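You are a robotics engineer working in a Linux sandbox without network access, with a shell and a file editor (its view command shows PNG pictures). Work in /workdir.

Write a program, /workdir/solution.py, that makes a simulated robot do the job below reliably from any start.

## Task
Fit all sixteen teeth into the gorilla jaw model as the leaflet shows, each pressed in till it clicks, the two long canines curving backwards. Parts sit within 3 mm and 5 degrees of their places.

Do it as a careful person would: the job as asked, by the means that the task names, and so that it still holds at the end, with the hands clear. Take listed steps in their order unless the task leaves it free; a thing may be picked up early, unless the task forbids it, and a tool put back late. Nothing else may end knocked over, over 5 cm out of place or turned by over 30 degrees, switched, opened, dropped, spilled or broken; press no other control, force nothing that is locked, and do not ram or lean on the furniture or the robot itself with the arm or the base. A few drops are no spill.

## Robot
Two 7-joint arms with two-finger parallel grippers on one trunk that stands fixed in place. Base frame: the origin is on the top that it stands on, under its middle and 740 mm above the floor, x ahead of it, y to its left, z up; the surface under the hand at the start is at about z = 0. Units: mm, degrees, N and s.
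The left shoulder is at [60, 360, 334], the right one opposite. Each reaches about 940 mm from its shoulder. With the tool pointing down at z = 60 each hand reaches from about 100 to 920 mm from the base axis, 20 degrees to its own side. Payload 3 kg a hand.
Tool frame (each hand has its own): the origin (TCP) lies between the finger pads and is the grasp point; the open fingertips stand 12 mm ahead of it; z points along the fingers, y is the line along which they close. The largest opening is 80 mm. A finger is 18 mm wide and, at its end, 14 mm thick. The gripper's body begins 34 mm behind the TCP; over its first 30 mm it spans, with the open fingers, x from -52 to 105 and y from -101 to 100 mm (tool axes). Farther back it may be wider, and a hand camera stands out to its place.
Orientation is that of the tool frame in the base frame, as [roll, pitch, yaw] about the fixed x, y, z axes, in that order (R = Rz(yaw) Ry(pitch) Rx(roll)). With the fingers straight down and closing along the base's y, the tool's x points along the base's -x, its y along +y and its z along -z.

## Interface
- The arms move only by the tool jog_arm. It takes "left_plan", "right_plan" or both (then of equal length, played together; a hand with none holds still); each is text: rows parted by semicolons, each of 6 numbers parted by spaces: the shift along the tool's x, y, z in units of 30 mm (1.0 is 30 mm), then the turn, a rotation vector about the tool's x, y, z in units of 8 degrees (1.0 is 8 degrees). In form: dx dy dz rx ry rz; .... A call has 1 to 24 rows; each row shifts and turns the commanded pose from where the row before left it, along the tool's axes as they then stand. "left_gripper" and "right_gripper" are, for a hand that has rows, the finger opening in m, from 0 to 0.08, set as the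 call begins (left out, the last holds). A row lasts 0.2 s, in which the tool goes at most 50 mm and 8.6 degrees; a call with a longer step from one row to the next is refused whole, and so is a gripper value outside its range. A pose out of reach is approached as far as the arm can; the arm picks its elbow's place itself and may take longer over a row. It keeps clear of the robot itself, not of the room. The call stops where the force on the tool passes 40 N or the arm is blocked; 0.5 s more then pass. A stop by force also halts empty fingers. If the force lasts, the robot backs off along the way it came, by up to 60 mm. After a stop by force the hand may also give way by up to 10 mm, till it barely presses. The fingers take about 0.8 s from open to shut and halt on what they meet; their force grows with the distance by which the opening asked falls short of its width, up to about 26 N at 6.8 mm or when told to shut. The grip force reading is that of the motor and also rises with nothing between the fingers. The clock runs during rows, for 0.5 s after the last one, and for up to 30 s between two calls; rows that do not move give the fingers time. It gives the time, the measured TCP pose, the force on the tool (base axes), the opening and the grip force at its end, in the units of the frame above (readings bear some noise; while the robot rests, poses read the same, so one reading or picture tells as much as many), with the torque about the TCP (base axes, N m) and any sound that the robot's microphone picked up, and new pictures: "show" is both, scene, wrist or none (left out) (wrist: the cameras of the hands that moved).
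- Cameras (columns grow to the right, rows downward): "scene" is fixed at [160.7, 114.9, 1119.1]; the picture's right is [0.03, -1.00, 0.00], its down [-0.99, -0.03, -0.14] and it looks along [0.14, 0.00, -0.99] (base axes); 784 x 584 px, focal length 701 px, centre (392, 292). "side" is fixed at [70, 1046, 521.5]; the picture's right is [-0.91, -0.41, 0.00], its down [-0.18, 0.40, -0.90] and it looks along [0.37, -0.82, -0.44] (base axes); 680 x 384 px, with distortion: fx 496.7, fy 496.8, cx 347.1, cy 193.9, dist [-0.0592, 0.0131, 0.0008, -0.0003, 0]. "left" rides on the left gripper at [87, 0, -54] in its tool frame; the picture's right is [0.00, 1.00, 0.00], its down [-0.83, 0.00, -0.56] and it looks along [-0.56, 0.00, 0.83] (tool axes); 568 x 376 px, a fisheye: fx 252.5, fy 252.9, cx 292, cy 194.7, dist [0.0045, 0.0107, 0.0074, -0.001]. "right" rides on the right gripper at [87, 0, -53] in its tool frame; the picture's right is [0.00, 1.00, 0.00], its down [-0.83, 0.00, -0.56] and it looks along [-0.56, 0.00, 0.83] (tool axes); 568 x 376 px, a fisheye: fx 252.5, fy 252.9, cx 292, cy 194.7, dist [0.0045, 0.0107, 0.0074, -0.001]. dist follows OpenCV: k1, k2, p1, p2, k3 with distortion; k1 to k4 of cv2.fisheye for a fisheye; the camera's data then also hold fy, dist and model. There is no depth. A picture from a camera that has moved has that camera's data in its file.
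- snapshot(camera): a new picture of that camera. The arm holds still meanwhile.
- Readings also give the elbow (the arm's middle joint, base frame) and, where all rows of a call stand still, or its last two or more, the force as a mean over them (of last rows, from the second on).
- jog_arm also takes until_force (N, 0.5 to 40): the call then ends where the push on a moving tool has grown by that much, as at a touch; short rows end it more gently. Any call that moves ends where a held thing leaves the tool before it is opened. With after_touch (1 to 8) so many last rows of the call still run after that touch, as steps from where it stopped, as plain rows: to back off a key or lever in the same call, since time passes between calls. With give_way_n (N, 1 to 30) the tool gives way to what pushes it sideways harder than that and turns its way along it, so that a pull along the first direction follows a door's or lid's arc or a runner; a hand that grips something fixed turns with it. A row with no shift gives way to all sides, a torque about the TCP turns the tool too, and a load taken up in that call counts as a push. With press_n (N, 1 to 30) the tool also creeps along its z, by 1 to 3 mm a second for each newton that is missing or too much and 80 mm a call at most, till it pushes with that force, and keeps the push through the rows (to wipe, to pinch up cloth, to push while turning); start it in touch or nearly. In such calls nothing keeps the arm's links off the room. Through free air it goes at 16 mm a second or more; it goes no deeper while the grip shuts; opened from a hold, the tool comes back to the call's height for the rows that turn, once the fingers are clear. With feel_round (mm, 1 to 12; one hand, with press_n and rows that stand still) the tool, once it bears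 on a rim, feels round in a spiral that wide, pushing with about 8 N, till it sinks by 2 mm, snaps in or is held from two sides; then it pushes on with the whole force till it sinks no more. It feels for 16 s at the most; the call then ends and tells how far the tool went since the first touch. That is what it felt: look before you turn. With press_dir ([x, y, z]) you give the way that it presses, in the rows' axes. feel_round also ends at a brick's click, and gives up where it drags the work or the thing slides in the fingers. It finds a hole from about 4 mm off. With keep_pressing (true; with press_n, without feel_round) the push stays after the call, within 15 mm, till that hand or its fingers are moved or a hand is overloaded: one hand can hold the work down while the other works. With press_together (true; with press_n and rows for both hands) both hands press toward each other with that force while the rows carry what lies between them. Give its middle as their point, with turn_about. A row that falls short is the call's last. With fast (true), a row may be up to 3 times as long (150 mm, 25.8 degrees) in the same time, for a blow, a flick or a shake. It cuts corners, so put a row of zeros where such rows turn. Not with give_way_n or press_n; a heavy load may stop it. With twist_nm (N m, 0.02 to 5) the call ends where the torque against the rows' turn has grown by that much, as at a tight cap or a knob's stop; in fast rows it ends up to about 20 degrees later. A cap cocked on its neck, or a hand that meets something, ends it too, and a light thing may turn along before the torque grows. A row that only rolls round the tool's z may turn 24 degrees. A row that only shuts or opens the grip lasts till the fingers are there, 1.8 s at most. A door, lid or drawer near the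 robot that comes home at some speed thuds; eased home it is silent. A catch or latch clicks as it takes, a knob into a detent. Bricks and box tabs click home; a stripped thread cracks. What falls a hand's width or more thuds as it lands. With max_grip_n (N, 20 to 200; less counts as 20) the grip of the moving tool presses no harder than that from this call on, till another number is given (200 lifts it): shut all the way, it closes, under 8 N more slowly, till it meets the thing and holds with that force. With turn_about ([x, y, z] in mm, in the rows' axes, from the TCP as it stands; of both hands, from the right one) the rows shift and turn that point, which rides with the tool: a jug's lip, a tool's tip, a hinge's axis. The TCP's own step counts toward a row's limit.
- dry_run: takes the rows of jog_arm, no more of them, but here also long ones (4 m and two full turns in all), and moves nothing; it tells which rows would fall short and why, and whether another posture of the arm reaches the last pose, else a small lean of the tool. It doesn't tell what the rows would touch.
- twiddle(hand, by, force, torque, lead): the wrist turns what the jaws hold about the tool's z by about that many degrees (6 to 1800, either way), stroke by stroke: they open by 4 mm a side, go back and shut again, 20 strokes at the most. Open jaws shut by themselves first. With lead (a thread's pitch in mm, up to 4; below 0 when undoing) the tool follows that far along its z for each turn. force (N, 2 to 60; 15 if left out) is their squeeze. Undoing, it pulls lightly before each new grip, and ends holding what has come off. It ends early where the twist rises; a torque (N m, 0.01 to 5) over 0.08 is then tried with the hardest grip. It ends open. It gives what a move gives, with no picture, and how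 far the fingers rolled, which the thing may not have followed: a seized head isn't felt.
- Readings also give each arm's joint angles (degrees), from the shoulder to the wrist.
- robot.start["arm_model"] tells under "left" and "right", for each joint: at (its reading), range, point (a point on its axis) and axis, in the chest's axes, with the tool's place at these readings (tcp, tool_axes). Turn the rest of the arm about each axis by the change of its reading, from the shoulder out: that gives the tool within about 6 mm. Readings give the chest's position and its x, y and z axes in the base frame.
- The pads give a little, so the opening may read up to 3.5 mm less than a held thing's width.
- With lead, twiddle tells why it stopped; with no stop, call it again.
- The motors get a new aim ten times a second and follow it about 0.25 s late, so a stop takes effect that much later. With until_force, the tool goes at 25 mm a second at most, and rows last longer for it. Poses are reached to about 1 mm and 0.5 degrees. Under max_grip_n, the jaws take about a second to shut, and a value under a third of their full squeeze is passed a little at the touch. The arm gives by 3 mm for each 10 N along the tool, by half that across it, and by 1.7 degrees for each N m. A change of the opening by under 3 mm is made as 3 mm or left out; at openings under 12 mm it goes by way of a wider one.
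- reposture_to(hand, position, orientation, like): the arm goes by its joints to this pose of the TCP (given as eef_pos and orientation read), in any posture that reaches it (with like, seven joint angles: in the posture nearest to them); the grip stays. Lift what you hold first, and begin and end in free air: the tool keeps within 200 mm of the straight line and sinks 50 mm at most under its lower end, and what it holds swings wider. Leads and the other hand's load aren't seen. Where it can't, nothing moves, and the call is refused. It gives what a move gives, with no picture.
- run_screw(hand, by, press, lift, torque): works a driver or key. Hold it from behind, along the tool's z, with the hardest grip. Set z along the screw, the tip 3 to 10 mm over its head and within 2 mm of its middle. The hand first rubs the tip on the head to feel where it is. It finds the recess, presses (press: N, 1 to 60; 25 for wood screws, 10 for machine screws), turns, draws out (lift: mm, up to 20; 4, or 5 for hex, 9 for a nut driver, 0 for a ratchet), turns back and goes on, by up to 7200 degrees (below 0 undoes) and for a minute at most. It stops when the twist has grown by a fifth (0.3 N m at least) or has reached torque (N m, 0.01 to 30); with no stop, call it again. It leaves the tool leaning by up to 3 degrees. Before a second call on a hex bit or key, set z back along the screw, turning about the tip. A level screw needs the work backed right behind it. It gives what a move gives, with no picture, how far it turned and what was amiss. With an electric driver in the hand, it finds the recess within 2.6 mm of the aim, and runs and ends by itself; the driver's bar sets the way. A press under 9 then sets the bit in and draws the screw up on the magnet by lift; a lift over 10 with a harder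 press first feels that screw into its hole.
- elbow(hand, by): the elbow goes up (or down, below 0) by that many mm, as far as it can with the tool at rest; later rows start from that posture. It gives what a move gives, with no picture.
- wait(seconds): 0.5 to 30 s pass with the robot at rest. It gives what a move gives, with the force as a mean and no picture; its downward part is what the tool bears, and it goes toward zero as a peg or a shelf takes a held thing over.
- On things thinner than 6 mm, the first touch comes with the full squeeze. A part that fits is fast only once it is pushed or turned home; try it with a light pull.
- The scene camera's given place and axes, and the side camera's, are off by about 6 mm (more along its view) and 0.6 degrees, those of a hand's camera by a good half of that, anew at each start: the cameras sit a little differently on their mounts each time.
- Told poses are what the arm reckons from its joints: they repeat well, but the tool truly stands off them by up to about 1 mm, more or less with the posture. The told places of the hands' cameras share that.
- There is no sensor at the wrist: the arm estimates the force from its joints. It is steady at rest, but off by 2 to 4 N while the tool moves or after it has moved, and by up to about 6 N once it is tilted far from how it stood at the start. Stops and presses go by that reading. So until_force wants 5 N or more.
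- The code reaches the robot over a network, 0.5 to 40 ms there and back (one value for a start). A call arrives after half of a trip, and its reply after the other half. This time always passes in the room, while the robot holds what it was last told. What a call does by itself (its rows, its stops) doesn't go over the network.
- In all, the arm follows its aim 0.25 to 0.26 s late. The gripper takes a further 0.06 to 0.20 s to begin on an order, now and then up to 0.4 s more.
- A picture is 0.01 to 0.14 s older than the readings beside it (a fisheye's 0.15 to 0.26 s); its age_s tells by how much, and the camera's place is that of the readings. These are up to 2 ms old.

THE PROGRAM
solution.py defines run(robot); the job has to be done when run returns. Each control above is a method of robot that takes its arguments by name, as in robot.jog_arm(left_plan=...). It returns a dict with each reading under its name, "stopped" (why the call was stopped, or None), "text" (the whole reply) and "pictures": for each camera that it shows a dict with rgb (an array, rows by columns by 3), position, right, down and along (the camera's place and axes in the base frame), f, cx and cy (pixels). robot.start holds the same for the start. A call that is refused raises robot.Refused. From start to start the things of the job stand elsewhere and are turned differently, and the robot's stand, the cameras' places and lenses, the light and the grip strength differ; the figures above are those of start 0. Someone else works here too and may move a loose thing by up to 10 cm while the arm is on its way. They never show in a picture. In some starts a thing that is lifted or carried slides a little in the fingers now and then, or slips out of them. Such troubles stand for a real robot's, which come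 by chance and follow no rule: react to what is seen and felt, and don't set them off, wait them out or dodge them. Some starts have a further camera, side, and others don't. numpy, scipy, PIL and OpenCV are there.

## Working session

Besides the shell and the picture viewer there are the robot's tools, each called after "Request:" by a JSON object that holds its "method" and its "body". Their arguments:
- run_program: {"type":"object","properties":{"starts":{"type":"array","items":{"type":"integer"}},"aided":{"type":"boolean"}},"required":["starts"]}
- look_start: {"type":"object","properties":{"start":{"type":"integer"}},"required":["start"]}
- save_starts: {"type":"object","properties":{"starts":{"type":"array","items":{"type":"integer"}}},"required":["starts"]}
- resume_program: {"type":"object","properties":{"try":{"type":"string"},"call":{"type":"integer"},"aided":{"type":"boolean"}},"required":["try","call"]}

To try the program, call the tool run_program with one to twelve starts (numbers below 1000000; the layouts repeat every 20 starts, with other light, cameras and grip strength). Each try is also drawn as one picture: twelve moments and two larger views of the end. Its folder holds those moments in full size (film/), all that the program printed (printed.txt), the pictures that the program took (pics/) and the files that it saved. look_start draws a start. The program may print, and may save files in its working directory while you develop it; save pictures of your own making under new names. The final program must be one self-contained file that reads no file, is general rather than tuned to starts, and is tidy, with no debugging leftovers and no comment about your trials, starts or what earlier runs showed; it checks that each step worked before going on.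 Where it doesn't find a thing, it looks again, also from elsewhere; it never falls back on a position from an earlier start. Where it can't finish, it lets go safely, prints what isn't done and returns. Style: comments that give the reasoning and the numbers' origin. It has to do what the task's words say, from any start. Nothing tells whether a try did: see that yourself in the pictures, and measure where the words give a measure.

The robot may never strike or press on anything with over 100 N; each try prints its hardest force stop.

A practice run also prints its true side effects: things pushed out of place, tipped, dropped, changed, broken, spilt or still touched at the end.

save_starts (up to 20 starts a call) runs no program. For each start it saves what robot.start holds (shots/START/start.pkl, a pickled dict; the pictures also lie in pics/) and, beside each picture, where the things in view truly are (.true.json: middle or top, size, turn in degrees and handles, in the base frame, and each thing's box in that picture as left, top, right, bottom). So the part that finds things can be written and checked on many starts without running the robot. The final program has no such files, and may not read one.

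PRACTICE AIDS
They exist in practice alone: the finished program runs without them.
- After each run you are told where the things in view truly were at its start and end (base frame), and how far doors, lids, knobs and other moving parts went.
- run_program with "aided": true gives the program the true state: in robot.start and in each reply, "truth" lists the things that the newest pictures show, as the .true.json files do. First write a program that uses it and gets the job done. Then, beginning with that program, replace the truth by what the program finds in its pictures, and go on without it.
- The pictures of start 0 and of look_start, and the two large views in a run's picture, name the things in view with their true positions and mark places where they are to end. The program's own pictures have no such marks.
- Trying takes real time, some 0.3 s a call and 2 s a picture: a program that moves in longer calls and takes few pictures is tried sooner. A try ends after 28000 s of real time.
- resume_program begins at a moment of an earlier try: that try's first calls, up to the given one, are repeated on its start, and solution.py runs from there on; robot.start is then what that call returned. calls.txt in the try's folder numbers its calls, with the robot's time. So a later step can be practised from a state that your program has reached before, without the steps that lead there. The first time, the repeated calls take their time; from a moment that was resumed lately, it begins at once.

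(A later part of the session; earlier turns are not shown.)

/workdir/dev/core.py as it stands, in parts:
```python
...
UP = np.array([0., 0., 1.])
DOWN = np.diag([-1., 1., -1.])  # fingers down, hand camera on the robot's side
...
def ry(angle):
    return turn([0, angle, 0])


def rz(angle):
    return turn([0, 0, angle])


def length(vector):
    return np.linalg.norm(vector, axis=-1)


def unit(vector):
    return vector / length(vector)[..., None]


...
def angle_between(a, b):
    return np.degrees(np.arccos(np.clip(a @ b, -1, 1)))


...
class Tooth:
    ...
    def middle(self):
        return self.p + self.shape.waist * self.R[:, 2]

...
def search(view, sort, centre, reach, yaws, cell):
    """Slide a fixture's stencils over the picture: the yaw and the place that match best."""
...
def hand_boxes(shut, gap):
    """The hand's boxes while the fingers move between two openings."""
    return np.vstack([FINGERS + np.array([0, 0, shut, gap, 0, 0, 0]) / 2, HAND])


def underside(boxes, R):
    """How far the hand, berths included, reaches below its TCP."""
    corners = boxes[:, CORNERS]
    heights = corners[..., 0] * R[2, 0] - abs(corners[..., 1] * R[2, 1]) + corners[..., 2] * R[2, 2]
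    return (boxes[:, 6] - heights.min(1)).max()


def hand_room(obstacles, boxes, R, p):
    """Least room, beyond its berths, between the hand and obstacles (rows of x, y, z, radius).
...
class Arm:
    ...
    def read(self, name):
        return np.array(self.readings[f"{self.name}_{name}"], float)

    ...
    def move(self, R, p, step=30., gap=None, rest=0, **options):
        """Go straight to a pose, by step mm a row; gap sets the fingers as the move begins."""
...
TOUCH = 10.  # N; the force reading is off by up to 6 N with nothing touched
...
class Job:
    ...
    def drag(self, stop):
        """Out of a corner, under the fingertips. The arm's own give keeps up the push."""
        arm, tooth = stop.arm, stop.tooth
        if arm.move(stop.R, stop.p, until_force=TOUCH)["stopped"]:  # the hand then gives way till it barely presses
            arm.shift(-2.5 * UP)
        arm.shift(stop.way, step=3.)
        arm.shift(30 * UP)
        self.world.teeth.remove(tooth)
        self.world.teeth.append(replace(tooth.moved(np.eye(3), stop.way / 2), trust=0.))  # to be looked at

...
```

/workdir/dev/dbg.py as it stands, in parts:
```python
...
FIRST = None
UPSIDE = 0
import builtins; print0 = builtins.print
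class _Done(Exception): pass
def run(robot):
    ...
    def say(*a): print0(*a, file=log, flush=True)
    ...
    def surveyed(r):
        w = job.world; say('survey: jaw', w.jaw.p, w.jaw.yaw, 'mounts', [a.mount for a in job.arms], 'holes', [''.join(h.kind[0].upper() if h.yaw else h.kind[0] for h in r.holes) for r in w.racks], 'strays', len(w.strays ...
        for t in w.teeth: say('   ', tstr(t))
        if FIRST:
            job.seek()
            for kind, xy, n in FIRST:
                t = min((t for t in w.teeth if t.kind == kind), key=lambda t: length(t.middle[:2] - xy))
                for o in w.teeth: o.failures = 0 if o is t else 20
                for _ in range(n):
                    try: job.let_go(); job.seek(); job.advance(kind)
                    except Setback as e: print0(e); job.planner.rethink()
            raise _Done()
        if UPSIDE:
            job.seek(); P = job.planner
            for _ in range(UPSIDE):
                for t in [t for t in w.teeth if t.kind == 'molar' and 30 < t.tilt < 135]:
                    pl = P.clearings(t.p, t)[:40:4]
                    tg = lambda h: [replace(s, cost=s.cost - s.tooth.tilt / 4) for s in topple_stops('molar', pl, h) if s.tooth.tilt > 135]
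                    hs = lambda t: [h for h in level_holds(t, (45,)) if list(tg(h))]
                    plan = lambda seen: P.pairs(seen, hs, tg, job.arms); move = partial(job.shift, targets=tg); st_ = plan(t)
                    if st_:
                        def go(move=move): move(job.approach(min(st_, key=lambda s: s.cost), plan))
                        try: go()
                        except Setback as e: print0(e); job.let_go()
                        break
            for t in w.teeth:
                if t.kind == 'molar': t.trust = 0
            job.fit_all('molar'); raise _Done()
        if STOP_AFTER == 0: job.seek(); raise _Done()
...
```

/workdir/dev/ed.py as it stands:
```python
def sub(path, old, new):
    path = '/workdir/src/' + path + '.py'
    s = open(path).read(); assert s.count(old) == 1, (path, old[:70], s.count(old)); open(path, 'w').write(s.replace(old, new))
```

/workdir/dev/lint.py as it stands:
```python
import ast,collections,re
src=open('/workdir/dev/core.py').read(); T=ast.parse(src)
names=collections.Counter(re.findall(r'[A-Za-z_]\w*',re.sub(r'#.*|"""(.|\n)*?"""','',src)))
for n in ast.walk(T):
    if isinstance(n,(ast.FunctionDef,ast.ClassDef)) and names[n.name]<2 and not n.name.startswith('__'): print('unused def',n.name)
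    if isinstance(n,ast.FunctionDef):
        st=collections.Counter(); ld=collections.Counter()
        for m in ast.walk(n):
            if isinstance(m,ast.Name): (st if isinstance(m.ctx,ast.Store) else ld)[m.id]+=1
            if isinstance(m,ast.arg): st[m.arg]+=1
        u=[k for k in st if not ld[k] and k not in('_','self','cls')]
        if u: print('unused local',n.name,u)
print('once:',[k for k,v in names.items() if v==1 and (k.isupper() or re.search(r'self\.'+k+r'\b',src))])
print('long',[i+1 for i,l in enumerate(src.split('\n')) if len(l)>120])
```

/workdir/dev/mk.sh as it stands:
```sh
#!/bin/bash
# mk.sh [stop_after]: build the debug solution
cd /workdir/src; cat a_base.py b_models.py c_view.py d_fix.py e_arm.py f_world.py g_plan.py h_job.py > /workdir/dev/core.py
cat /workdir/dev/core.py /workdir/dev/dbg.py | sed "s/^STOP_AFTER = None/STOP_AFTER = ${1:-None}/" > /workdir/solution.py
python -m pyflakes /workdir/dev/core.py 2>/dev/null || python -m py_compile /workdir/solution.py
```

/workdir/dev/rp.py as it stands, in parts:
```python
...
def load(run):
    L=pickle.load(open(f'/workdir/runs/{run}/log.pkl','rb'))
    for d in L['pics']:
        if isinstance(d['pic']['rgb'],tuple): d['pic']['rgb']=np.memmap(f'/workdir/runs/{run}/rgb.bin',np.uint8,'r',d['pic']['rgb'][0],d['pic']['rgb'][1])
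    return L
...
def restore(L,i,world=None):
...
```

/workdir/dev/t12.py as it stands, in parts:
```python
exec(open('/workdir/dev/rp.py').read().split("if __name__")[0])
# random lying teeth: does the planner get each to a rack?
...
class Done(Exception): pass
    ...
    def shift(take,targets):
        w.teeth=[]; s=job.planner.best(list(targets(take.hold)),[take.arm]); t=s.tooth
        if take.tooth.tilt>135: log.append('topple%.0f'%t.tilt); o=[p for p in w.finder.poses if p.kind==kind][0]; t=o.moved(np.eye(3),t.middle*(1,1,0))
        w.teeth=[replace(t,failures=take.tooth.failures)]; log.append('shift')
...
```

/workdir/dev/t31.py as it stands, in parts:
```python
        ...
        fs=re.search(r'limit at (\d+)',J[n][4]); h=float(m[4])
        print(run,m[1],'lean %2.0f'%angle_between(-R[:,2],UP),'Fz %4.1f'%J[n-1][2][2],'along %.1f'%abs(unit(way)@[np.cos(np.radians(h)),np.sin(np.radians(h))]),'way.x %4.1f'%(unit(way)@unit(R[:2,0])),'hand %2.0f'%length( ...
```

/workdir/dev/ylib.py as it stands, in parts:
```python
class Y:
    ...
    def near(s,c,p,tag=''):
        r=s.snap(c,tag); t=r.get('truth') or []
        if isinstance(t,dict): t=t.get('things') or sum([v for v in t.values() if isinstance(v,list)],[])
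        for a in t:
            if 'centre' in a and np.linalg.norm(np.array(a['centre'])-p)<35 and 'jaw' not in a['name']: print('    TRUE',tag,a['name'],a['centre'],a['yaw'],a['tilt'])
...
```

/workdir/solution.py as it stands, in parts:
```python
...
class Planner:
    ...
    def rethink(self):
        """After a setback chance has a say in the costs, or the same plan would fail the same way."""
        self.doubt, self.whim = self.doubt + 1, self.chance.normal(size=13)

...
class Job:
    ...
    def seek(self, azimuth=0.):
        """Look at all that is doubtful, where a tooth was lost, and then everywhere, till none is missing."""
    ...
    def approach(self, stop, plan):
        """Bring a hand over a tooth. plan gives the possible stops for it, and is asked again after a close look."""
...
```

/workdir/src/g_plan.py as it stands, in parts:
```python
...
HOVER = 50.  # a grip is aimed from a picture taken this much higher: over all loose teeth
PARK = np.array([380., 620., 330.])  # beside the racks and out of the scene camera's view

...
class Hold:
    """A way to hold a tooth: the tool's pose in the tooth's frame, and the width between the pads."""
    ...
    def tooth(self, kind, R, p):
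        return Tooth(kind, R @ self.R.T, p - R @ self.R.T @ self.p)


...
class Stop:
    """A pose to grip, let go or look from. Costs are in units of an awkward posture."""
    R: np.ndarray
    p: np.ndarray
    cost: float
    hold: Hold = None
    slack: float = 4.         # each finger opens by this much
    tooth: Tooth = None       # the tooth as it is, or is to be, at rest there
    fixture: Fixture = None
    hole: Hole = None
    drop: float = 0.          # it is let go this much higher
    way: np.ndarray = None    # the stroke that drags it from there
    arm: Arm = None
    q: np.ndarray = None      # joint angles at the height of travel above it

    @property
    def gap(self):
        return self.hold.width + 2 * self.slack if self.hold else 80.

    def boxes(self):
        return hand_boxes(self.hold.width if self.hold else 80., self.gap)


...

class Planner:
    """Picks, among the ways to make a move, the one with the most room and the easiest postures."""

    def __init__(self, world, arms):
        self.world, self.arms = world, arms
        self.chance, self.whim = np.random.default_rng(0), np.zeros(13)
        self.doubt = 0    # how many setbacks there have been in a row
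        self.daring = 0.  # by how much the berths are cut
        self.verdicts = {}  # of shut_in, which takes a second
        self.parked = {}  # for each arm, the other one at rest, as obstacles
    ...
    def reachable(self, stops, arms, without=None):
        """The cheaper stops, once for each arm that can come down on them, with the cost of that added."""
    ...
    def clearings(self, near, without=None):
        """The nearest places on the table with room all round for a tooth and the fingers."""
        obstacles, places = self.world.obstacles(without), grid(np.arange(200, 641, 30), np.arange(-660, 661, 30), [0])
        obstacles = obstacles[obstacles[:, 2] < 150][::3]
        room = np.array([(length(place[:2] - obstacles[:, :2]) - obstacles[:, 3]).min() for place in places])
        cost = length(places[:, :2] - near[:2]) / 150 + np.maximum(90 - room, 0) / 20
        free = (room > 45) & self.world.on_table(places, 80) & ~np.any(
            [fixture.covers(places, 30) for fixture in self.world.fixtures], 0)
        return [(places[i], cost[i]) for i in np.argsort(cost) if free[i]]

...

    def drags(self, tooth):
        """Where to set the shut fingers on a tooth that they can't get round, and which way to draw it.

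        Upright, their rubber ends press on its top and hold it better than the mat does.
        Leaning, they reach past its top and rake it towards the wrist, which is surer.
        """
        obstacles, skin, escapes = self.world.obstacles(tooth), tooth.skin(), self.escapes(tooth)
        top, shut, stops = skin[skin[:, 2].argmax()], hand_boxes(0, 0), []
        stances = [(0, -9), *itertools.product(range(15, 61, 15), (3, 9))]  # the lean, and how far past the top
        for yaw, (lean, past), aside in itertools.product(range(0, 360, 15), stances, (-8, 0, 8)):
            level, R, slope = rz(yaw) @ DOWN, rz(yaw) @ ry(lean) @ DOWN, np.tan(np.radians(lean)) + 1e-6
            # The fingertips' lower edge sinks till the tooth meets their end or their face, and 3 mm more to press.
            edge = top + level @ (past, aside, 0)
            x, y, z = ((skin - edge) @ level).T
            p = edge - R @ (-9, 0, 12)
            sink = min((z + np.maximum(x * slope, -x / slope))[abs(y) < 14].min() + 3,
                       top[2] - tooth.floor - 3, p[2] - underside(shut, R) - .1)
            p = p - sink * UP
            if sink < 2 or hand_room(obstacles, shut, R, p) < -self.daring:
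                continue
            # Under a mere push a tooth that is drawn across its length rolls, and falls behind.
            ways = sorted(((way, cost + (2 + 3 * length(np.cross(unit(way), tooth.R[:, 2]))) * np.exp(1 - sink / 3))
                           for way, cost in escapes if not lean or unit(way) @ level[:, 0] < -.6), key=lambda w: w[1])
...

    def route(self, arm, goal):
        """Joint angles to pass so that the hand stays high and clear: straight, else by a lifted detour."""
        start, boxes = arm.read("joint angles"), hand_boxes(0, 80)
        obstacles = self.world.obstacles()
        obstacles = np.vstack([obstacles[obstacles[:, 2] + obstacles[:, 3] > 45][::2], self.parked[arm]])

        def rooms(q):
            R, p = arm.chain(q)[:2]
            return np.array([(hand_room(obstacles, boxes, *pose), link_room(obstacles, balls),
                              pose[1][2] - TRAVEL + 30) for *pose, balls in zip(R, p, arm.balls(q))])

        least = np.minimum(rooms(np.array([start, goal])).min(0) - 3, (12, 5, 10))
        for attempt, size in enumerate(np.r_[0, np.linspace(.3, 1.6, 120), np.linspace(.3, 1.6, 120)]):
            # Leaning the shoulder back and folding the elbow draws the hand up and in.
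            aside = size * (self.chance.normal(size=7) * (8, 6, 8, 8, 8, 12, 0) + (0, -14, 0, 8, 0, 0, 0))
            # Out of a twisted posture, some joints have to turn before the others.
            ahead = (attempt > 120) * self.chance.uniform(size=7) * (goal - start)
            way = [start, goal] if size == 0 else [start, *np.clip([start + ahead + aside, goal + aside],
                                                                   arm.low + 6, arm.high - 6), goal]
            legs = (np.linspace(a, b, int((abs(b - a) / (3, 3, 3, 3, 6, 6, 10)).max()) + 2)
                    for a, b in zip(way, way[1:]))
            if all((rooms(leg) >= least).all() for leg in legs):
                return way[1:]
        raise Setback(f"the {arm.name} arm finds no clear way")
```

```bash
cd /workdir && cat > /tmp/e6.py <<'EOF'
import sys; sys.path.insert(0,'/workdir/dev')
from ed import sub
s=open('/workdir/src/g_plan.py').read()
a=s.index('    def drags(self, tooth):'); b=s.index('    def route(self, arm, goal):')
s=s[:a]+'''    def drags(self, tooth):
        """Where to set the shut fingers at a tooth that they can't get round, and which way to draw it."""
        obstacles, escapes = self.world.obstacles(tooth), self.escapes(tooth)
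        shut, stops = hand_boxes(0, 0), []
        for R, p, cost, ways in rakes(tooth, escapes):
            if ways and hand_room(obstacles, shut, R, p) >= -self.daring:
                clear = ((way, more) for way, more in sorted(ways, key=lambda pair: pair[1]) if all(
                    hand_room(obstacles, shut, R, p + share * way) > -1 - self.daring for share in (.25, .5, .75, 1)))
                stops += [Stop(R, p, cost + more, Hold(R, p, 0.), 0., tooth, way=way)
                          for way, more in itertools.islice(clear, 2)]
        ends = self.reachable([replace(stop, p=stop.p + stop.way) for stop in stops], self.arms, tooth)
        ends = {(end.hold, end.arm) for end in ends}
        return [stop for stop in self.reachable(stops, self.arms, tooth) if (stop.hold, stop.arm) in ends]

'''+s[b:]
open('/workdir/src/g_plan.py','w').write(s)
sub('g_plan', '''class Planner:
''', '''def rakes(tooth, escapes):
    """Poses in which the shut fingers can draw a lying tooth along, each with a cost and the escapes that suit it.

    Best, they reach down behind it and rake it towards the wrist. Where there is no room
    for that they bear on it, for their rubber holds it better than the mat does.
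    """
    skin, shut = tooth.skin(), hand_boxes(0, 0)
    top = skin[skin[:, 2].argmax()]
    for yaw, lean, aside in itertools.product(range(0, 360, 15), range(0, 61, 15), (-8, 0, 8)):
        level, R, slope = rz(yaw) @ DOWN, rz(yaw) @ ry(lean) @ DOWN, np.tan(np.radians(lean)) + 1e-6
        cost = lean / 30 + abs(aside) / 8
        ways = [(way, more + 5 * (1 + unit(way) @ level[:, 0])) for way, more in escapes
                if unit(way) @ level[:, 0] < -.6]
        for past in range(3 if lean else -9, 34, 6):  # from the top to the fingertips' lower edge
            # That edge can sink till the tooth meets their end or their face, or till they near the floor.
            edge = top + level @ (past, aside, 0)
            x, y, z = ((skin - edge) @ level).T
            p = edge - R @ (-9, 0, 12)
            touch = (z + np.maximum(x * slope, -x / slope))[abs(y) < 14].min()
            deepest = min(top[2] - tooth.floor - 3, p[2] - underside(shut, R) - .1)
            sink = min(touch - 1.5, deepest)
            if sink > 4 and top[2] - sink < tooth.middle[2] + 1 and (lean or x[abs(y) < 14].max() < -1.5):
                yield R, p - sink * UP, cost, ways
                break
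            if lean and past < 10 and deepest > 2:
                # Only across its length, where it can roll: lengthwise it may tip up and wedge under a leaning finger.
                sink = min(touch + 2, deepest)
                yield R, p - sink * UP, cost + 2 + 5 * np.exp(1 - sink / 3), [
                    (way, more) for way, more in ways if abs(unit(way) @ tooth.R[:, 2]) < .75]
            elif past == -9:  # flat on its top
                yield R, p - (touch + 2) * UP, cost + 3, [
                    (way, more + 3 * length(np.cross(unit(way), tooth.R[:, 2]))) for way, more in escapes]


class Planner:
''')
EOF
python /tmp/e6.py; bash dev/mk.sh; cat dev/t12.py
```

```text
exec(open('/workdir/dev/rp.py').read().split("if __name__")[0])
# random lying teeth: does the planner get each to a rack?
import os
seed=int(sys.argv[1]); N=int(sys.argv[2]); only=[int(a) for a in sys.argv[3].split(',')] if len(sys.argv)>3 else None
runs=['017_start1','017_start2','018_start3','018_start4','017_start5','017_start6','018_start7','018_start8','018_start9','018_start10','018_start11','018_start12']
cache={}
def case(n):
    rng=np.random.default_rng(1000*seed+n); run=runs[rng.integers(len(runs))]
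    if run not in cache:
        L=load(run); cache[run]=dict(L,pics=L['pics'][-1:])
    L=cache[run]; job,arm,v=restore(L,0,L['world']); w=job.world; w.teeth=[]; w.strays=[]
    if length(w.jaw.place([1,0,0]))<length(w.jaw.p): w.jaw.holes=[replace(s,x=-s.x) for s in w.jaw.holes]
    kind=ORDER[rng.integers(4)]; kind=os.environ.get('KIND',kind); last=max(i for i,s in enumerate(w.jaw.holes) if s.kind==kind); w.fitted=w.jaw.holes[:last]
    ob=w.obstacles(); tree=cKDTree(ob[:,:3]); poses=[t for t in w.finder.poses if t.kind==kind]
    while True:
        t=poses[rng.integers(len(poses))].moved(np.eye(3),np.array([rng.uniform(170,600),w.jaw.p[1]+rng.uniform(-520,520),0]))
        d,i=tree.query(t.skin()); room=(d-ob[i,3]).min()
        if room>0 and not any(f.covers(t.middle) for f in w.fixtures) and not (t.middle[0]>w.leaflet.p[0] and abs(t.middle[1]-w.leaflet.p[1])<215) and (room<35 or rng.random()<.2): break
    t.trust=1.; w.teeth=[t]; return run,job,kind,t
class Done(Exception): pass
for n in only or range(N):
    run,job,kind,t=case(n); w=job.world; log=[]; t0=time.time(); s0=f'{n} {run[4:]} {kind} {t.middle[:2].round()} t{t.tilt:.0f} h{bearing(t.R[:,2]):.0f}'
    job.approach=lambda stop,plan:stop
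    def stand(take,targets): log.append('stand'); raise Done
    def shift(take,targets):
        w.teeth=[]; s=job.planner.best(list(targets(take.hold)),[take.arm]); t=s.tooth
        if take.tooth.tilt>135: log.append('topple%.0f'%t.tilt); o=[p for p in w.finder.poses if p.kind==kind][0]; t=o.moved(np.eye(3),t.middle*(1,1,0))
        w.teeth=[replace(t,failures=take.tooth.failures)]; log.append('shift')
    def drag(s):
        t=s.tooth.moved(np.eye(3),.75*s.way)
        if t.tilt>135: o=[p for p in w.finder.poses if p.kind==kind][0]; t=replace(o.moved(np.eye(3),t.middle*(1,1,0)),failures=t.failures)
        w.teeth=[t]; log.append('drag%.0f'%angle_between(-s.R[:,2],UP))
    job.stand_up,job.shift,job.drag=stand,shift,drag
    try:
        while job.advance(kind): pass
        print('FAIL',s0,log,w.teeth[0].middle[:2].round(),'%.0fs'%(time.time()-t0),flush=True)
    except Done: print('ok  ',s0,log,'%.0fs'%(time.time()-t0),flush=True)
```

```bash
cd /workdir && cat > /tmp/e7.py <<'EOF'
import sys; sys.path.insert(0,'/workdir/dev')
from ed import sub
s=open('/workdir/src/g_plan.py').read()
a=s.index('def rakes(tooth, escapes):'); b=s.index('class Planner:')
s=s[:a]+'''def rakes(tooth, escapes):
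    """How the shut fingers can draw a lying tooth along: poses, how far they press, and strokes with their costs.

    Best, they reach down behind it and rake it towards the wrist. Where there is no room
    for that they bear on it, for their rubber holds it better than the mat does.
    """
    skin, shut, axis = tooth.skin(), hand_boxes(0, 0), tooth.R[:, 2]
    top = skin[skin[:, 2].argmax()]
    for yaw, lean, aside in itertools.product(range(0, 360, 15), range(0, 61, 15), (-8, 0, 8)):
        level, R, slope = rz(yaw) @ DOWN, rz(yaw) @ ry(lean) @ DOWN, np.tan(np.radians(lean)) + 1e-6
        ways = [(way, cost + 5 * (1 + unit(way) @ level[:, 0]) + lean / 30 + abs(aside) / 8)
                for way, cost in escapes if unit(way) @ level[:, 0] < -.6]
        for past in range(3 if lean else -9, 34, 6):  # from the top to the fingertips' lower edge
            # That edge can sink till the tooth meets their end or their face, or till they near the floor.
            edge = top + level @ (past, aside, 0)
            x, y, z = ((skin - edge) @ level).T
            touch, free = ((z + np.maximum(x * slope, -(x + berth) / slope))[abs(y) < 14].min() - berth
                           for berth in (0, 1.5))
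            p = edge - R @ (-9, 0, 12)
            deepest = min(top[2] - tooth.floor - 3, p[2] - underside(shut, R) - .1)
            if min(free, deepest) > top[2] - tooth.middle[2] - 1:
                yield R, p - min(free, deepest) * UP, 0., ways
                break
            if past == -9:  # flat on its top; drawn across its length, it rolls and falls behind
                yield R, p - (touch + PRESS) * UP, PRESS, [
                    (way, cost + 3 + 3 * length(np.cross(unit(way), axis)) + abs(aside) / 8) for way, cost in escapes]
            elif lean and past < 10 and deepest > 2:  # not lengthwise: it may tip up and wedge under a leaning finger
                sink = min(touch + PRESS, deepest)
                yield R, p - sink * UP, PRESS, [(way, cost + 2 + 5 * np.exp(1 - sink / 3))
                                                for way, cost in ways if abs(unit(way) @ axis) < .75]


'''+s[b:]
open('/workdir/src/g_plan.py','w').write(s)
sub('g_plan', '''        for R, p, cost, ways in rakes(tooth, escapes):
            if ways and hand_room(obstacles, shut, R, p) >= -self.daring:
                clear = ((way, more) for way, more in sorted(ways, key=lambda pair: pair[1]) if all(
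                    hand_room(obstacles, shut, R, p + share * way) > -1 - self.daring for share in (.25, .5, .75, 1)))
                stops += [Stop(R, p, cost + more, Hold(R, p, 0.), 0., tooth, way=way)
                          for way, more in itertools.islice(clear, 2)]
''', '''        for R, p, press, ways in rakes(tooth, escapes):
            if ways and hand_room(obstacles, shut, R, p) >= -self.daring:
                clear = ((way, cost) for way, cost in sorted(ways, key=lambda pair: pair[1]) if all(
                    hand_room(obstacles, shut, R, p + share * way) > -1 - self.daring for share in (.25, .5, .75, 1)))
                stops += [Stop(R, p, cost, Hold(R, p, 0.), 0., tooth, way=way, press=press)
                          for way, cost in itertools.islice(clear, 2)]
''')
sub('g_plan', '''    way: np.ndarray = None    # the stroke that drags it from there
''', '''    way: np.ndarray = None    # the stroke that drags it from there,
    press: float = 0.         # with the fingers this much lower than where they first touch it
''')
sub('g_plan', '''PARK = np''', '''PRESS = 2.   # the arm gives by 3 mm for each 10 N, so this much past a touch makes about 7 N
PARK = np''')
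sub('h_job', '''        """Out of a corner, under the fingertips. The arm's own give keeps up the push."""
        arm, tooth = stop.arm, stop.tooth
        if arm.move(stop.R, stop.p, until_force=TOUCH)["stopped"]:  # the hand then gives way till it barely presses
            arm.shift(-2.5 * UP)
        arm.shift(stop.way, step=3.)
''', '''        """Out of a corner, with the fingertips: slowly, and no further if it catches on something."""
        arm, tooth = stop.arm, stop.tooth
        idle = arm.read("contact_force")[2]
        if arm.move(stop.R, stop.p, until_force=TOUCH)["stopped"]:
            for _ in range(2):  # it has met the tooth early: set the push to what was meant
                arm.shift((.3 * (arm.read("contact_force")[2] - idle) - (stop.press or -1)) * UP)
        arm.shift(stop.way, step=2., until_force=1.5 * TOUCH)
''')
sub('g_plan', '''        cost = length(places[:, :2] - near[:2]) / 150 + np.maximum(90 - room, 0) / 20
''', '''        # A tooth that falls may roll 200 mm, so the table's ends and the arms' bases are shunned.
        brink = np.minimum(abs(places[:, 1:2] - self.world.span).min(1), places[:, 0] - 60)
        cost = length(places[:, :2] - near[:2]) / 150 + np.maximum(90 - room, 0) / 20 + np.maximum(250 - brink, 0) / 40
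''')
EOF
python /tmp/e7.py; bash dev/mk.sh; python dev/lint.py; sed -i "s/log.append('drag%.0f'%angle_between(-s.R\[:,2\],UP))/log.append(('press' if s.press else 'rake')+'%.0f'%angle_between(-s.R[:,2],UP))/; s/if take.tooth.tilt>135:/if take.tooth.tilt>110 and t.tilt<take.tooth.tilt-15:/; s/if t.tilt>135: o=/if t.tilt>110: o=/" dev/t12.py
cat > dev/t33.py <<'EOF'
# what the planner would now choose at the drags of earlier runs
import re
exec(open('/workdir/dev/rp.py').read().split("if __name__")[0])
for run in sys.argv[1:]:
    L=load(run); T=open(f'/workdir/runs/{run}/log.txt').read(); seen=[]
    for b in T.split('\n== ')[1:]:
        if not b.startswith('drag'): continue
        m=re.match(r'drag (\w+) mid=\[(.*?)\]',b); mid=np.array(m[2].split(),float); i=int(re.search(r'pic (\d+)',b)[1])
        job,arm,v=restore(L,i); t=min(job.world.teeth,key=lambda t:length(t.middle-mid)); t0=time.time()
        S=job.planner.drags(t); dt=time.time()-t0
        s=min(S,key=lambda s:s.cost,default=None)
        print(run,i,m[1],mid,'n',len(S),'rakes',sum(not s.press for s in S),'%.0fs'%dt,s and f"{'press' if s.press else 'rake '} lean {angle_between(-s.R[:,2],UP):.0f} along {abs(unit(s.way)@t.R[:,2]):.1f} way {s.way} cost {s.cost:.1f}",flush=True)
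EOF
export OMP_NUM_THREADS=1 OPENBLAS_NUM_THREADS=1; python dev/t33.py 032_start63 032_start68 032_start56 032_start60 032_start66 031_start30 > /tmp/a.txt 2>&1 & python dev/t33.py 032_start53 032_start39 032_start38 031_start44 031_start67 031_start77 030_start26 030_start57 031_start33 > /tmp/b.txt 2>&1; wait; cat /tmp/a.txt /tmp/b.txt
```

```text
once: ['INTER_LINEAR', 'MORPH_OPEN', 'DIST_L2', 'TM_CCORR']
long []
032_start63 80 incisor [323.1 386.5   7.6] n 26 rakes 13 3s rake  lean 30 along 0.9 way [-10.4  38.6   0. ] cost 10.9
032_start63 82 incisor [325.2 394.9   7.6] n 17 rakes 10 2s rake  lean 30 along 0.9 way [-10.4  38.6   0. ] cost 10.4
032_start63 85 incisor [325.2 397.5   7.8] n 12 rakes 5 2s rake  lean 30 along 1.0 way [-10.4  38.6   0. ] cost 9.2
032_start63 87 incisor [323.8 408.9   7.6] n 6 rakes 2 1s rake  lean 30 along 0.9 way [-10.4  38.6   0. ] cost 9.3
032_start63 99 canine [344.5 432.3  12. ] n 23 rakes 12 2s rake  lean 30 along 1.0 way [ 0. 40.  0.] cost 6.8
032_start63 101 canine [348.1 480.2  12. ] n 31 rakes 18 2s rake  lean 30 along 1.0 way [ 0. 40.  0.] cost 5.4
032_start68 18 canine [297.9 284.9  12. ] n 6 rakes 0 2s press lean 0 along 1.0 way [ 28.3 -28.3   0. ] cost 12.8
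032_start68 20 canine [305.1 281.6  12. ] n 52 rakes 0 2s press lean 0 along 1.0 way [ 34.6 -20.    0. ] cost 12.3
032_start68 22 canine [314.9 277.   12. ] n 68 rakes 2 2s rake  lean 15 along 0.9 way [ 38.6 -10.4   0. ] cost 9.6
032_start68 71 premolar [244.5 290.   10.4] n 3 rakes 3 5s rake  lean 45 along 0.7 way [-20.  -34.6   0. ] cost 14.7
032_start68 73 premolar [256.3 293.7  11. ] n 31 rakes 4 5s press lean 45 along 0.5 way [ 38.6 -10.4   0. ] cost 13.3
032_start68 75 premolar [270.3 259.   11.7] n 35 rakes 3 5s rake  lean 0 along 1.0 way [-10.4 -38.6   0. ] cost 12.4
032_start56 87 incisor [178.5 344.2   8.4] n 4 rakes 0 1s press lean 60 along 0.2 way [ 34.6 -20.    0. ] cost 18.5
032_start56 97 incisor [191.2 336.9   7.6] n 64 rakes 0 1s press lean 60 along 0.0 way [ 34.6 -20.    0. ] cost 13.8
032_start60 60 premolar [476.3 386.6  10.6] n 177 rakes 5 5s rake  lean 0 along 0.9 way [ 20.  -34.6   0. ] cost 5.6
032_start66 18 canine [490.8 -29.8  11.9] n 58 rakes 0 1s press lean 0 along 1.0 way [-38.6 -10.4   0. ] cost 10.1
031_start30 19 molar [283.8 247.6  13.5] n 47 rakes 28 4s rake  lean 0 along 0.7 way [-28.3  28.3   0. ] cost 7.4
031_start30 21 molar [281.7 248.2  13.5] n 51 rakes 33 6s rake  lean 0 along 0.7 way [-28.3  28.3   0. ] cost 7.3
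031_start30 23 molar [281.4 248.9  13.5] n 48 rakes 28 5s rake  lean 0 along 0.6 way [-34.6  20.    0. ] cost 8.2
032_start53 18 incisor [468.6 102.5   7.6] n 4 rakes 0 1s press lean 45 along 0.4 way [-10.4  38.6   0. ] cost 15.9
032_start53 94 canine [346.6 375.2  12.5] n 70 rakes 33 4s rake  lean 30 along 0.6 way [34.6 20.   0. ] cost 4.9
032_start39 18 incisor [360.8  90.9   8.5] n 62 rakes 0 2s press lean 30 along 0.4 way [ 0. 40.  0.] cost 12.5
032_start38 80 incisor [ 296.3 -245.4    7.5] n 19 rakes 1 2s press lean 0 along 1.0 way [-20.   34.6   0. ] cost 9.9
031_start44 81 incisor [ 458.8 -196.1    6.9] n 6 rakes 4 1s rake  lean 0 along 0.9 way [ -0. -40.   0.] cost 5.5
031_start67 88 incisor [ 375.8 -327.3    6.9] n 4 rakes 4 2s rake  lean 15 along 0.9 way [40.  0.  0.] cost 9.5
031_start77 97 canine [383.1 370.7  12.4] n 210 rakes 64 4s rake  lean 15 along 1.0 way [-40.   0.   0.] cost 6.7
030_start26 81 incisor [526.2 -49.9   7.4] n 31 rakes 0 1s press lean 0 along 0.4 way [ -0. -40.   0.] cost 9.5
030_start26 94 canine [491.4 -29.2  12. ] n 220 rakes 4 3s rake  lean 30 along 0.3 way [ 10.4 -38.6   0. ] cost 8.1
030_start57 97 canine [383.4 370.8  12. ] n 203 rakes 72 4s rake  lean 0 along 0.8 way [-34.6  20.    0. ] cost 6.5
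031_start33 18 incisor [468.5 102.6   7.6] n 12 rakes 0 1s press lean 45 along 0.4 way [-10.4  38.6   0. ] cost 13.3
031_start33 341 canine [346.2 375.8  12.1] n 64 rakes 33 5s rake  lean 30 along 0.6 way [34.6 20.   0. ] cost 4.9
```

```bash
cd /workdir && python - <<'EOF'
s=open('dev/dbg.py').read()
s=s.replace("UPSIDE = 0\n","UPSIDE = 0\nDRAGS = 0\n")
s=s.replace("        if UPSIDE:\n",'''        if DRAGS:
            job.seek(); P = job.planner; rng = np.random.default_rng(int(w.jaw.p[0] * 100))
            for n, t0 in enumerate(list(w.teeth) * DRAGS):
                t = min(w.teeth, key=lambda t: length(t.middle - t0.middle) + 100 * (t.kind != t0.kind))
                lean = (0, 0, 15, 30, 45, 60)[rng.integers(6)]; P.rethink(); P.doubt = 4; press = rng.random() < .75
                plan = lambda seen: [s for s in P.drags(seen) if bool(s.press) == press and abs(angle_between(-s.R[:, 2], UP) - lean) < 3]
                st_ = plan(t)
                if st_ and t.tilt > 30:
                    def go(move=job.drag):
                        s = job.approach(min(st_, key=lambda s: s.cost), plan); say('  PRESS' if s.press else '  RAKE'); move(s)
                    try: go(); spy.verbose = False; job.seek()
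                    except Setback as e: say(e)
            raise _Done()
        if UPSIDE:
''')
open('dev/dbg.py','w').write(s)
s=open('dev/t31.py').read()
s=s.replace("print(run,m[1],","print(run,'P' if 'PRESS' in b else 'R' if 'RAKE' in b else '',m[1],").replace("'STOP '+fs[1] if fs else ''","'STOP '+fs[1] if fs else 'caught' if 'asked' in J[n][4] else ''")
open('dev/t31.py','w').write(s)
EOF
bash dev/mk.sh; sed -i 's/^DRAGS = 0/DRAGS = 1/' solution.py
```

```text
(no output)
```

Request:
{"method": "run_program", "body": {"starts": [3,8,13,18]}}

```text
start 3: the program ran to its end; ended at 439 s after 169 calls; force stops 1, the hardest at 40 N; side effects: none; picture: runs/033_start3/film.png
truly, at the start (base frame, mm): gorilla jaw model middle [379.0, 145.0, 47.0], turned -82.0 degrees; molar tooth middle [310.0, 297.0, 11.0], turned -34.0 degrees; incisor tooth middle [457.0, 533.0, 7.0], turned -95.0 degrees; canine tooth middle [344.0, 437.0, 11.0], turned 120.0 degrees; premolar tooth middle [482.0, 348.0, 10.0], turned -171.0 degrees; molar tooth middle [518.0, 401.0, 12.0], turned 10.0 degrees; incisor tooth middle [323.0, 383.0, 7.0], turned -75.0 degrees; molar tooth middle [486.0, 428.0, 12.0], turned -88.0 degrees; premolar tooth middle [435.0, 520.0, 10.0], turned 30.0 degrees; molar tooth middle [381.0, -253.0, 11.0], turned -152.0 degrees; premolar tooth middle [528.0, 0.0, 10.0], turned 74.0 degrees; incisor tooth middle [478.0, -198.0, 7.0], turned 106.0 degrees; molar tooth middle [477.0, -32.0, 11.0], turned -171.0 degrees; premolar tooth middle [328.0, -275.0, 10.0], turned 96.0 degrees; canine tooth middle [304.0, -166.0, 11.0], turned -50.0 degrees; molar tooth middle [490.0, -96.0, 11.0], turned -82.0 degrees
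truly, at the end (base frame, mm): gorilla jaw model middle [379.0, 145.0, 47.0], turned -82.0 degrees; molar tooth middle [310.0, 297.0, 11.0], turned -34.0 degrees; incisor tooth middle [457.0, 533.0, 7.0], turned -96.0 degrees; canine tooth middle [344.0, 437.0, 11.0], turned 120.0 degrees; premolar tooth middle [482.0, 348.0, 10.0], turned -171.0 degrees; molar tooth middle [518.0, 401.0, 12.0], turned 10.0 degrees; incisor tooth middle [323.0, 383.0, 7.0], turned -75.0 degrees; molar tooth middle [489.0, 430.0, 12.0], turned -85.0 degrees; premolar tooth middle [419.0, 548.0, 10.0], turned 29.0 degrees; molar tooth middle [381.0, -253.0, 11.0], turned -152.0 degrees; premolar tooth middle [528.0, 0.0, 10.0], turned 74.0 degrees; incisor tooth middle [478.0, -198.0, 7.0], turned 106.0 degrees; molar tooth middle [472.0, -30.0, 11.0], turned -173.0 degrees; premolar tooth middle [328.0, -275.0, 10.0], turned 96.0 degrees; canine tooth middle [304.0, -166.0, 11.0], turned -50.0 degrees; molar tooth middle [498.0, -107.0, 11.0], turned -82.0 degrees
calls 169 pics 33 fitted 0 cpu 171 MB 349

start 8: the program ran to its end; ended at 458 s after 177 calls; force stops 0; side effects: none; picture: runs/033_start8/film.png
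truly, at the start (base frame, mm): gorilla jaw model middle [373.0, 140.0, 47.0], turned -90.0 degrees; molar tooth middle [328.0, 551.0, 11.0], turned -46.0 degrees; incisor tooth middle [277.0, 429.0, 9.0], turned -115.0 degrees; canine tooth middle [295.0, 288.0, 11.0], turned 151.0 degrees; premolar tooth middle [239.0, 288.0, 10.0], turned 104.0 degrees; molar tooth middle [432.0, 512.0, 12.0], turned -152.0 degrees; incisor tooth middle [512.0, 293.0, 9.0], turned 174.0 degrees; molar tooth middle [294.0, 481.0, 11.0], turned 57.0 degrees; premolar tooth middle [434.0, 350.0, 10.0], turned 125.0 degrees; molar tooth middle [357.0, 12.0, 11.0], turned 130.0 degrees; premolar tooth middle [270.0, -166.0, 10.0], turned 173.0 degrees; incisor tooth middle [473.0, -180.0, 7.0], turned 59.0 degrees; molar tooth middle [475.0, -130.0, 11.0], turned 17.0 degrees; premolar tooth middle [282.0, -10.0, 10.0], turned 96.0 degrees; canine tooth middle [384.0, -87.0, 39.0], turned 6.0 degrees; molar tooth middle [377.0, -248.0, 11.0], turned 114.0 degrees
truly, at the end (base frame, mm): gorilla jaw model middle [373.0, 140.0, 47.0], turned -90.0 degrees; molar tooth middle [358.0, 561.0, 11.0], turned -72.0 degrees; incisor tooth middle [277.0, 429.0, 9.0], turned -115.0 degrees; canine tooth middle [312.0, 263.0, 11.0], turned 166.0 degrees; premolar tooth middle [228.0, 292.0, 10.0], turned 110.0 degrees; molar tooth middle [432.0, 512.0, 12.0], turned -152.0 degrees; incisor tooth middle [512.0, 298.0, 9.0], turned 174.0 degrees; molar tooth middle [293.0, 515.0, 11.0], turned 64.0 degrees; premolar tooth middle [434.0, 350.0, 10.0], turned 125.0 degrees; molar tooth middle [357.0, 12.0, 11.0], turned 130.0 degrees; premolar tooth middle [270.0, -166.0, 10.0], turned 173.0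 degrees; incisor tooth middle [515.0, -185.0, 7.0], turned 49.0 degrees; molar tooth middle [475.0, -130.0, 11.0], turned 17.0 degrees; premolar tooth middle [250.0, -10.0, 10.0], turned 96.0 degrees; canine tooth middle [383.0, -95.0, 45.0], turned 4.0 degrees; molar tooth middle [377.0, -248.0, 11.0], turned 114.0 degrees
calls 177 pics 34 fitted 0 cpu 187 MB 346

start 13: the program ran to its end; ended at 405 s after 165 calls; force stops 0; side effects: none; picture: runs/033_start13/film.png
truly, at the start (base frame, mm): gorilla jaw model middle [386.0, -10.0, 47.0], turned -90.0 degrees; molar tooth middle [260.0, 323.0, 11.0], turned -140.0 degrees; incisor tooth middle [466.0, 100.0, 7.0], turned 59.0 degrees; canine tooth middle [351.0, 374.0, 11.0], turned 5.0 degrees; premolar tooth middle [237.0, 152.0, 10.0], turned 23.0 degrees; molar tooth middle [342.0, 105.0, 12.0], turned -147.0 degrees; incisor tooth middle [218.0, 246.0, 9.0], turned -64.0 degrees; molar tooth middle [440.0, 336.0, 12.0], turned -121.0 degrees; premolar tooth middle [484.0, 175.0, 10.0], turned 23.0 degrees; molar tooth middle [320.0, -132.0, 11.0], turned 64.0 degrees; premolar tooth middle [473.0, -399.0, 10.0], turned -43.0 degrees; incisor tooth middle [427.0, -144.0, 7.0], turned 21.0 degrees; molar tooth middle [247.0, -328.0, 11.0], turned 11.0 degrees; premolar tooth middle [430.0, -256.0, 10.0], turned 162.0 degrees; canine tooth middle [327.0, -452.0, 11.0], turned -171.0 degrees; molar tooth middle [281.0, -228.0, 11.0], turned 3.0 degrees
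truly, at the end (base frame, mm): gorilla jaw model middle [386.0, -10.0, 47.0], turned -90.0 degrees; molar tooth middle [260.0, 323.0, 11.0], turned -140.0 degrees; incisor tooth middle [445.0, 131.0, 7.0], turned 16.0 degrees; canine tooth middle [351.0, 374.0, 11.0], turned 5.0 degrees; premolar tooth middle [237.0, 152.0, 10.0], turned 23.0 degrees; molar tooth middle [360.0, 104.0, 11.0], turned -102.0 degrees; incisor tooth middle [234.0, 230.0, 9.0], turned -67.0 degrees; molar tooth middle [440.0, 336.0, 12.0], turned -121.0 degrees; premolar tooth middle [493.0, 188.0, 10.0], turned 14.0 degrees; molar tooth middle [320.0, -132.0, 11.0], turned 64.0 degrees; premolar tooth middle [473.0, -399.0, 10.0], turned -43.0 degrees; incisor tooth middle [427.0, -144.0, 7.0], turned 21.0 degrees; molar tooth middle [247.0, -328.0, 11.0], turned 11.0 degrees; premolar tooth middle [430.0, -285.0, 10.0], turned 162.0 degrees; canine tooth middle [361.0, -443.0, 11.0], turned -171.0 degrees; molar tooth middle [281.0, -228.0, 11.0], turned 3.0 degrees
calls 165 pics 32 fitted 0 cpu 171 MB 347

start 18: the program ran to its end; ended at 347 s after 148 calls; force stops 0; side effects: none; picture: runs/033_start18/film.png
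truly, at the start (base frame, mm): gorilla jaw model middle [373.0, 40.0, 47.0], turned -90.0 degrees; molar tooth middle [340.0, 464.0, 11.0], turned 0.0 degrees; incisor tooth middle [440.0, 271.0, 9.0], turned 24.0 degrees; canine tooth middle [505.0, 384.0, 11.0], turned 66.0 degrees; premolar tooth middle [290.0, 277.0, 10.0], turned -178.0 degrees; molar tooth middle [433.0, 221.0, 12.0], turned 44.0 degrees; incisor tooth middle [440.0, 193.0, 9.0], turned -54.0 degrees; molar tooth middle [315.0, 416.0, 12.0], turned 136.0 degrees; premolar tooth middle [255.0, 195.0, 10.0], turned -107.0 degrees; molar tooth middle [485.0, -245.0, 11.0], turned -126.0 degrees; premolar tooth middle [418.0, -384.0, 10.0], turned -153.0 degrees; incisor tooth middle [273.0, -88.0, 7.0], turned -16.0 degrees; molar tooth middle [270.0, -326.0, 11.0], turned 104.0 degrees; premolar tooth middle [439.0, -307.0, 10.0], turned -58.0 degrees; canine tooth middle [463.0, -107.0, 11.0], turned -14.0 degrees; molar tooth middle [227.0, -144.0, 11.0], turned 117.0 degrees
truly, at the end (base frame, mm): gorilla jaw model middle [373.0, 40.0, 47.0], turned -90.0 degrees; molar tooth middle [343.0, 462.0, 11.0], turned -4.0 degrees; incisor tooth middle [440.0, 272.0, 9.0], turned 23.0 degrees; canine tooth middle [500.0, 411.0, 11.0], turned 57.0 degrees; premolar tooth middle [291.0, 263.0, 10.0], turned -165.0 degrees; molar tooth middle [448.0, 237.0, 11.0], turned -32.0 degrees; incisor tooth middle [440.0, 193.0, 9.0], turned -54.0 degrees; molar tooth middle [338.0, 406.0, 11.0], turned 123.0 degrees; premolar tooth middle [255.0, 195.0, 10.0], turned -107.0 degrees; molar tooth middle [485.0, -245.0, 11.0], turned -126.0 degrees; premolar tooth middle [418.0, -384.0, 10.0], turned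 -153.0 degrees; incisor tooth middle [273.0, -88.0, 7.0], turned -16.0 degrees; molar tooth middle [270.0, -326.0, 11.0], turned 104.0 degrees; premolar tooth middle [439.0, -307.0, 10.0], turned -58.0 degrees; canine tooth middle [463.0, -107.0, 11.0], turned -14.0 degrees; molar tooth middle [227.0, -144.0, 11.0], turned 117.0 degrees
calls 148 pics 28 fitted 0 cpu 173 MB 341
```

```bash
cd /workdir && python dev/t31.py 033; grep -B4 -A3 "limit at" runs/033*/log.txt | cut -c1-200; grep -c "^== drag" runs/033*/log.txt; grep -h -v "^  \|^==\|^survey" runs/033*/log.txt | sort | uniq -c
```

```text
033_start13 P m lean 30 Fz  2.0 along 0.8 way.x -1.0 hand 11 tooth 22 endF [-2.6 -1.8  2.5] caught
033_start13 R p lean  0 Fz  0.3 along 0.9 way.x -0.7 hand 38 tooth 16 endF [-0.6 -2.   0.6] 
033_start13 P i lean 45 Fz  3.3 along 0.3 way.x -1.0 hand 26 tooth 23 endF [0.6 1.4 9.5] caught
033_start13 P i lean 45 Fz  2.7 along 0.1 way.x -1.0 hand 38 tooth 38 endF [ 0.5 -2.1  2.4] 
033_start13 P p lean 15 Fz  2.0 along 0.7 way.x -0.7 hand 40 tooth 28 endF [ 0.2 -0.4 -0.1] 
033_start13 R c lean 45 Fz  1.0 along 0.8 way.x -1.0 hand 40 tooth 35 endF [-3.9 -1.5 -1.3] 
033_start18 P m lean 15 Fz  6.1 along 0.2 way.x -1.0 hand 40 tooth 23 endF [-1.   0.8  0.7] 
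033_start18 R p lean 15 Fz  1.9 along 0.7 way.x -0.9 hand 41 tooth 14 endF [-0.2  1.8  0.7] 
033_start18 P m lean 30 Fz  2.0 along 0.5 way.x -0.9 hand 41 tooth 29 endF [ 0.2 -0.6  5.6] 
033_start18 R c lean 60 Fz  3.7 along 0.4 way.x -1.0 hand 40 tooth 27 endF [ 3.4 -3.3  2.1] 
033_start18 P m lean 45 Fz  6.5 along 0.7 way.x -1.0 hand 40 tooth  4 endF [-1.3  1.3  2.1] 
033_start3 P m lean  0 Fz  5.8 along 1.0 way.x -0.1 hand  8 tooth  4 endF [ 0.8 -0.7 -0.2] caught
033_start3 P p lean  0 Fz  8.3 along 1.0 way.x  0.9 hand 37 tooth 32 endF [ 3.5 -7.5 10.7] 
033_start3 P m lean  0 Fz  4.1 along 0.9 way.x  1.0 hand 38 tooth  5 endF [-0.8  0.3 -1.1] 
033_start3 P m lean  0 Fz  7.0 along 0.9 way.x  0.3 hand 27 tooth 12 endF [-1.3 -1.1  2.3] STOP 40
033_start3 R i lean  0 Fz  0.5 along 1.0 way.x -0.8 hand 40 tooth  8 endF [ 1.4  1.1 -1.5] 
033_start3 P i lean  0 Fz  6.2 along 0.9 way.x  0.7 hand 40 tooth  1 endF [ 0.2 -0.7  0.6] 
033_start8 P p lean 30 Fz  5.3 along 0.7 way.x -1.0 hand 39 tooth 12 endF [-1.6 -0.1 -0.5] 
033_start8 P i lean  0 Fz  6.5 along 1.0 way.x -0.1 hand 17 tooth  5 endF [-0.8  0.3  1. ] caught
033_start8 P c lean  0 Fz  5.5 along 1.0 way.x -0.5 hand 38 tooth 30 endF [-4.5  1.8  7.1] 
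033_start8 R m lean 30 Fz  1.7 along 0.2 way.x -1.0 hand 39 tooth 34 endF [-4.5 -1.3  3.7] 
033_start8 R m lean 30 Fz  1.3 along 0.8 way.x -1.0 hand 39 tooth 34 endF [ 0.  -2.8  5. ] 
033_start8 R i lean 30 Fz  0.6 along 0.3 way.x -1.0 hand 28 tooth 25 endF [ 0.2 -0.4  0.3] caught
033_start8 P p lean  0 Fz  8.4 along 1.0 way.x  1.0 hand 38 tooth 32 endF [6.4 0.7 9.4] 
033_start8 P i lean 30 Fz  0.5 along 0.6 way.x -1.0 hand 39 tooth 42 endF [-2.7 -1.2  0.2] 
runs/033_start3/log.txt-   [110] jog_arm left p=[483.1 -89.3  86.9] F=[0.4 0.2 0.6] gap=0.0 heard=None stop=None
runs/033_start3/log.txt-   [111] jog_arm left p=[483.1 -89.2  86.9] F=[0.5 0.2 0.7] gap=0.0 heard=None stop=None
runs/033_start3/log.txt-  PRESS
runs/033_start3/log.txt-   [112] jog_arm left p=[483.3 -89.3  39.1] F=[-0.5  0.5  7. ] gap=0.0 heard=None stop=None
runs/033_start3/log.txt:   [113] jog_arm left p=[ 496.8 -112.7   38.1] F=[-1.3 -1.1  2.3] gap=0.0 heard=None stop=stopped in row 17 (left hand): the force on the tool passed its limit at 40 N (the rea
runs/033_start3/log.txt-   [114] jog_arm left p=[ 496.4 -112.7   68.3] F=[-0.1 -1.3  1.2] gap=0.0 heard=None stop=None
runs/033_start3/log.txt-   [121] pic 25 right
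runs/033_start3/log.txt-  refresh Rack True [-0.4  1.   0.1] -0.11
runs/033_start13/log.txt:7
runs/033_start18/log.txt:5
runs/033_start3/log.txt:8
runs/033_start8/log.txt:8
      2 from close by, there is no room to take the molar
      1 from close by, there is no room to take the premolar
```

```bash
cd /workdir && bash dev/mk.sh; export OMP_NUM_THREADS=1 OPENBLAS_NUM_THREADS=1; timeout 560 python dev/t12.py 1 70 > /tmp/a.txt 2>&1 & timeout 560 python dev/t12.py 5 70 > /tmp/b.txt 2>&1; wait; cat /tmp/a.txt /tmp/b.txt | grep -c "^ok"; cat /tmp/a.txt /tmp/b.txt | grep -v "^ok" ; cat /tmp/a.txt /tmp/b.txt | grep "press\|rake" | cut -c1-150
```

```text
109
FAIL 49 start12 premolar [396.  25.] t80 h135 [] [396.  25.] 37s
FAIL 25 start11 canine [576. 123.] t96 h105 [] [576. 123.] 27s
FAIL 35 start9 incisor [ 179. -346.] t116 h-45 [] [ 179. -346.] 11s
ok   0 start3 incisor [593. 323.] t116 h45 ['rake45', 'shift', 'stand'] 12s
ok   2 start8 premolar [491.  25.] t142 h15 ['press45', 'shift', 'stand'] 11s
ok   8 start5 molar [533.  16.] t180 h-75 ['press15', 'shift', 'stand'] 21s
ok   9 start9 molar [ 182. -333.] t66 h-60 ['press60', 'shift', 'stand'] 16s
ok   20 start11 incisor [203. 277.] t116 h60 ['rake45', 'stand'] 7s
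ok   25 start9 canine [430. 419.] t96 h-30 ['rake30', 'rake30', 'stand'] 17s
ok   29 start7 canine [ 191. -316.] t96 h75 ['press60', 'shift', 'stand'] 10s
ok   32 start6 canine [429. -51.] t96 h-120 ['rake15', 'shift', 'stand'] 13s
ok   39 start7 canine [408. 285.] t96 h45 ['rake0', 'rake0', 'shift', 'stand'] 18s
ok   51 start2 canine [389.  87.] t96 h-165 ['press0', 'press0', 'rake30', 'rake15', 'shift', 'stand'] 58s
ok   53 start4 canine [314. 186.] t96 h-15 ['rake30', 'rake15', 'shift', 'stand'] 29s
ok   6 start4 canine [372. 257.] t96 h180 ['rake0', 'rake15', 'rake0', 'shift', 'stand'] 25s
ok   11 start2 incisor [475.  91.] t94 h-165 ['press30', 'shift', 'stand'] 13s
ok   16 start9 incisor [ 328. -174.] t116 h-135 ['rake15', 'shift', 'stand'] 11s
ok   20 start7 incisor [ 373. -331.] t86 h135 ['rake0', 'shift', 'stand'] 10s
ok   26 start1 incisor [576. 105.] t116 h-75 ['rake45', 'shift', 'stand'] 11s
ok   28 start9 canine [539. 135.] t105 h-90 ['press45', 'shift', 'stand'] 10s
ok   29 start7 premolar [414. 299.] t80 h75 ['rake0', 'shift', 'stand'] 13s
ok   37 start6 canine [397. -69.] t96 h-150 ['rake15', 'rake30', 'shift', 'stand'] 19s
ok   39 start12 premolar [ 181. -426.] t80 h60 ['press60', 'shift', 'stand'] 12s
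ok   43 start7 incisor [ 282. -355.] t116 h-120 ['rake30', 'stand'] 11s
ok   46 start5 molar [465. 450.] t70 h-135 ['rake30', 'rake0', 'shift', 'stand'] 23s
ok   52 start11 canine [419. 173.] t96 h-15 ['press0', 'rake30', 'shift', 'stand'] 26s
ok   53 start3 incisor [ 418. -225.] t86 h60 ['rake0', 'shift', 'stand'] 25s
ok   54 start7 incisor [ 302. -263.] t94 h-120 ['rake30', 'rake0', 'shift', 'stand'] 21s
```

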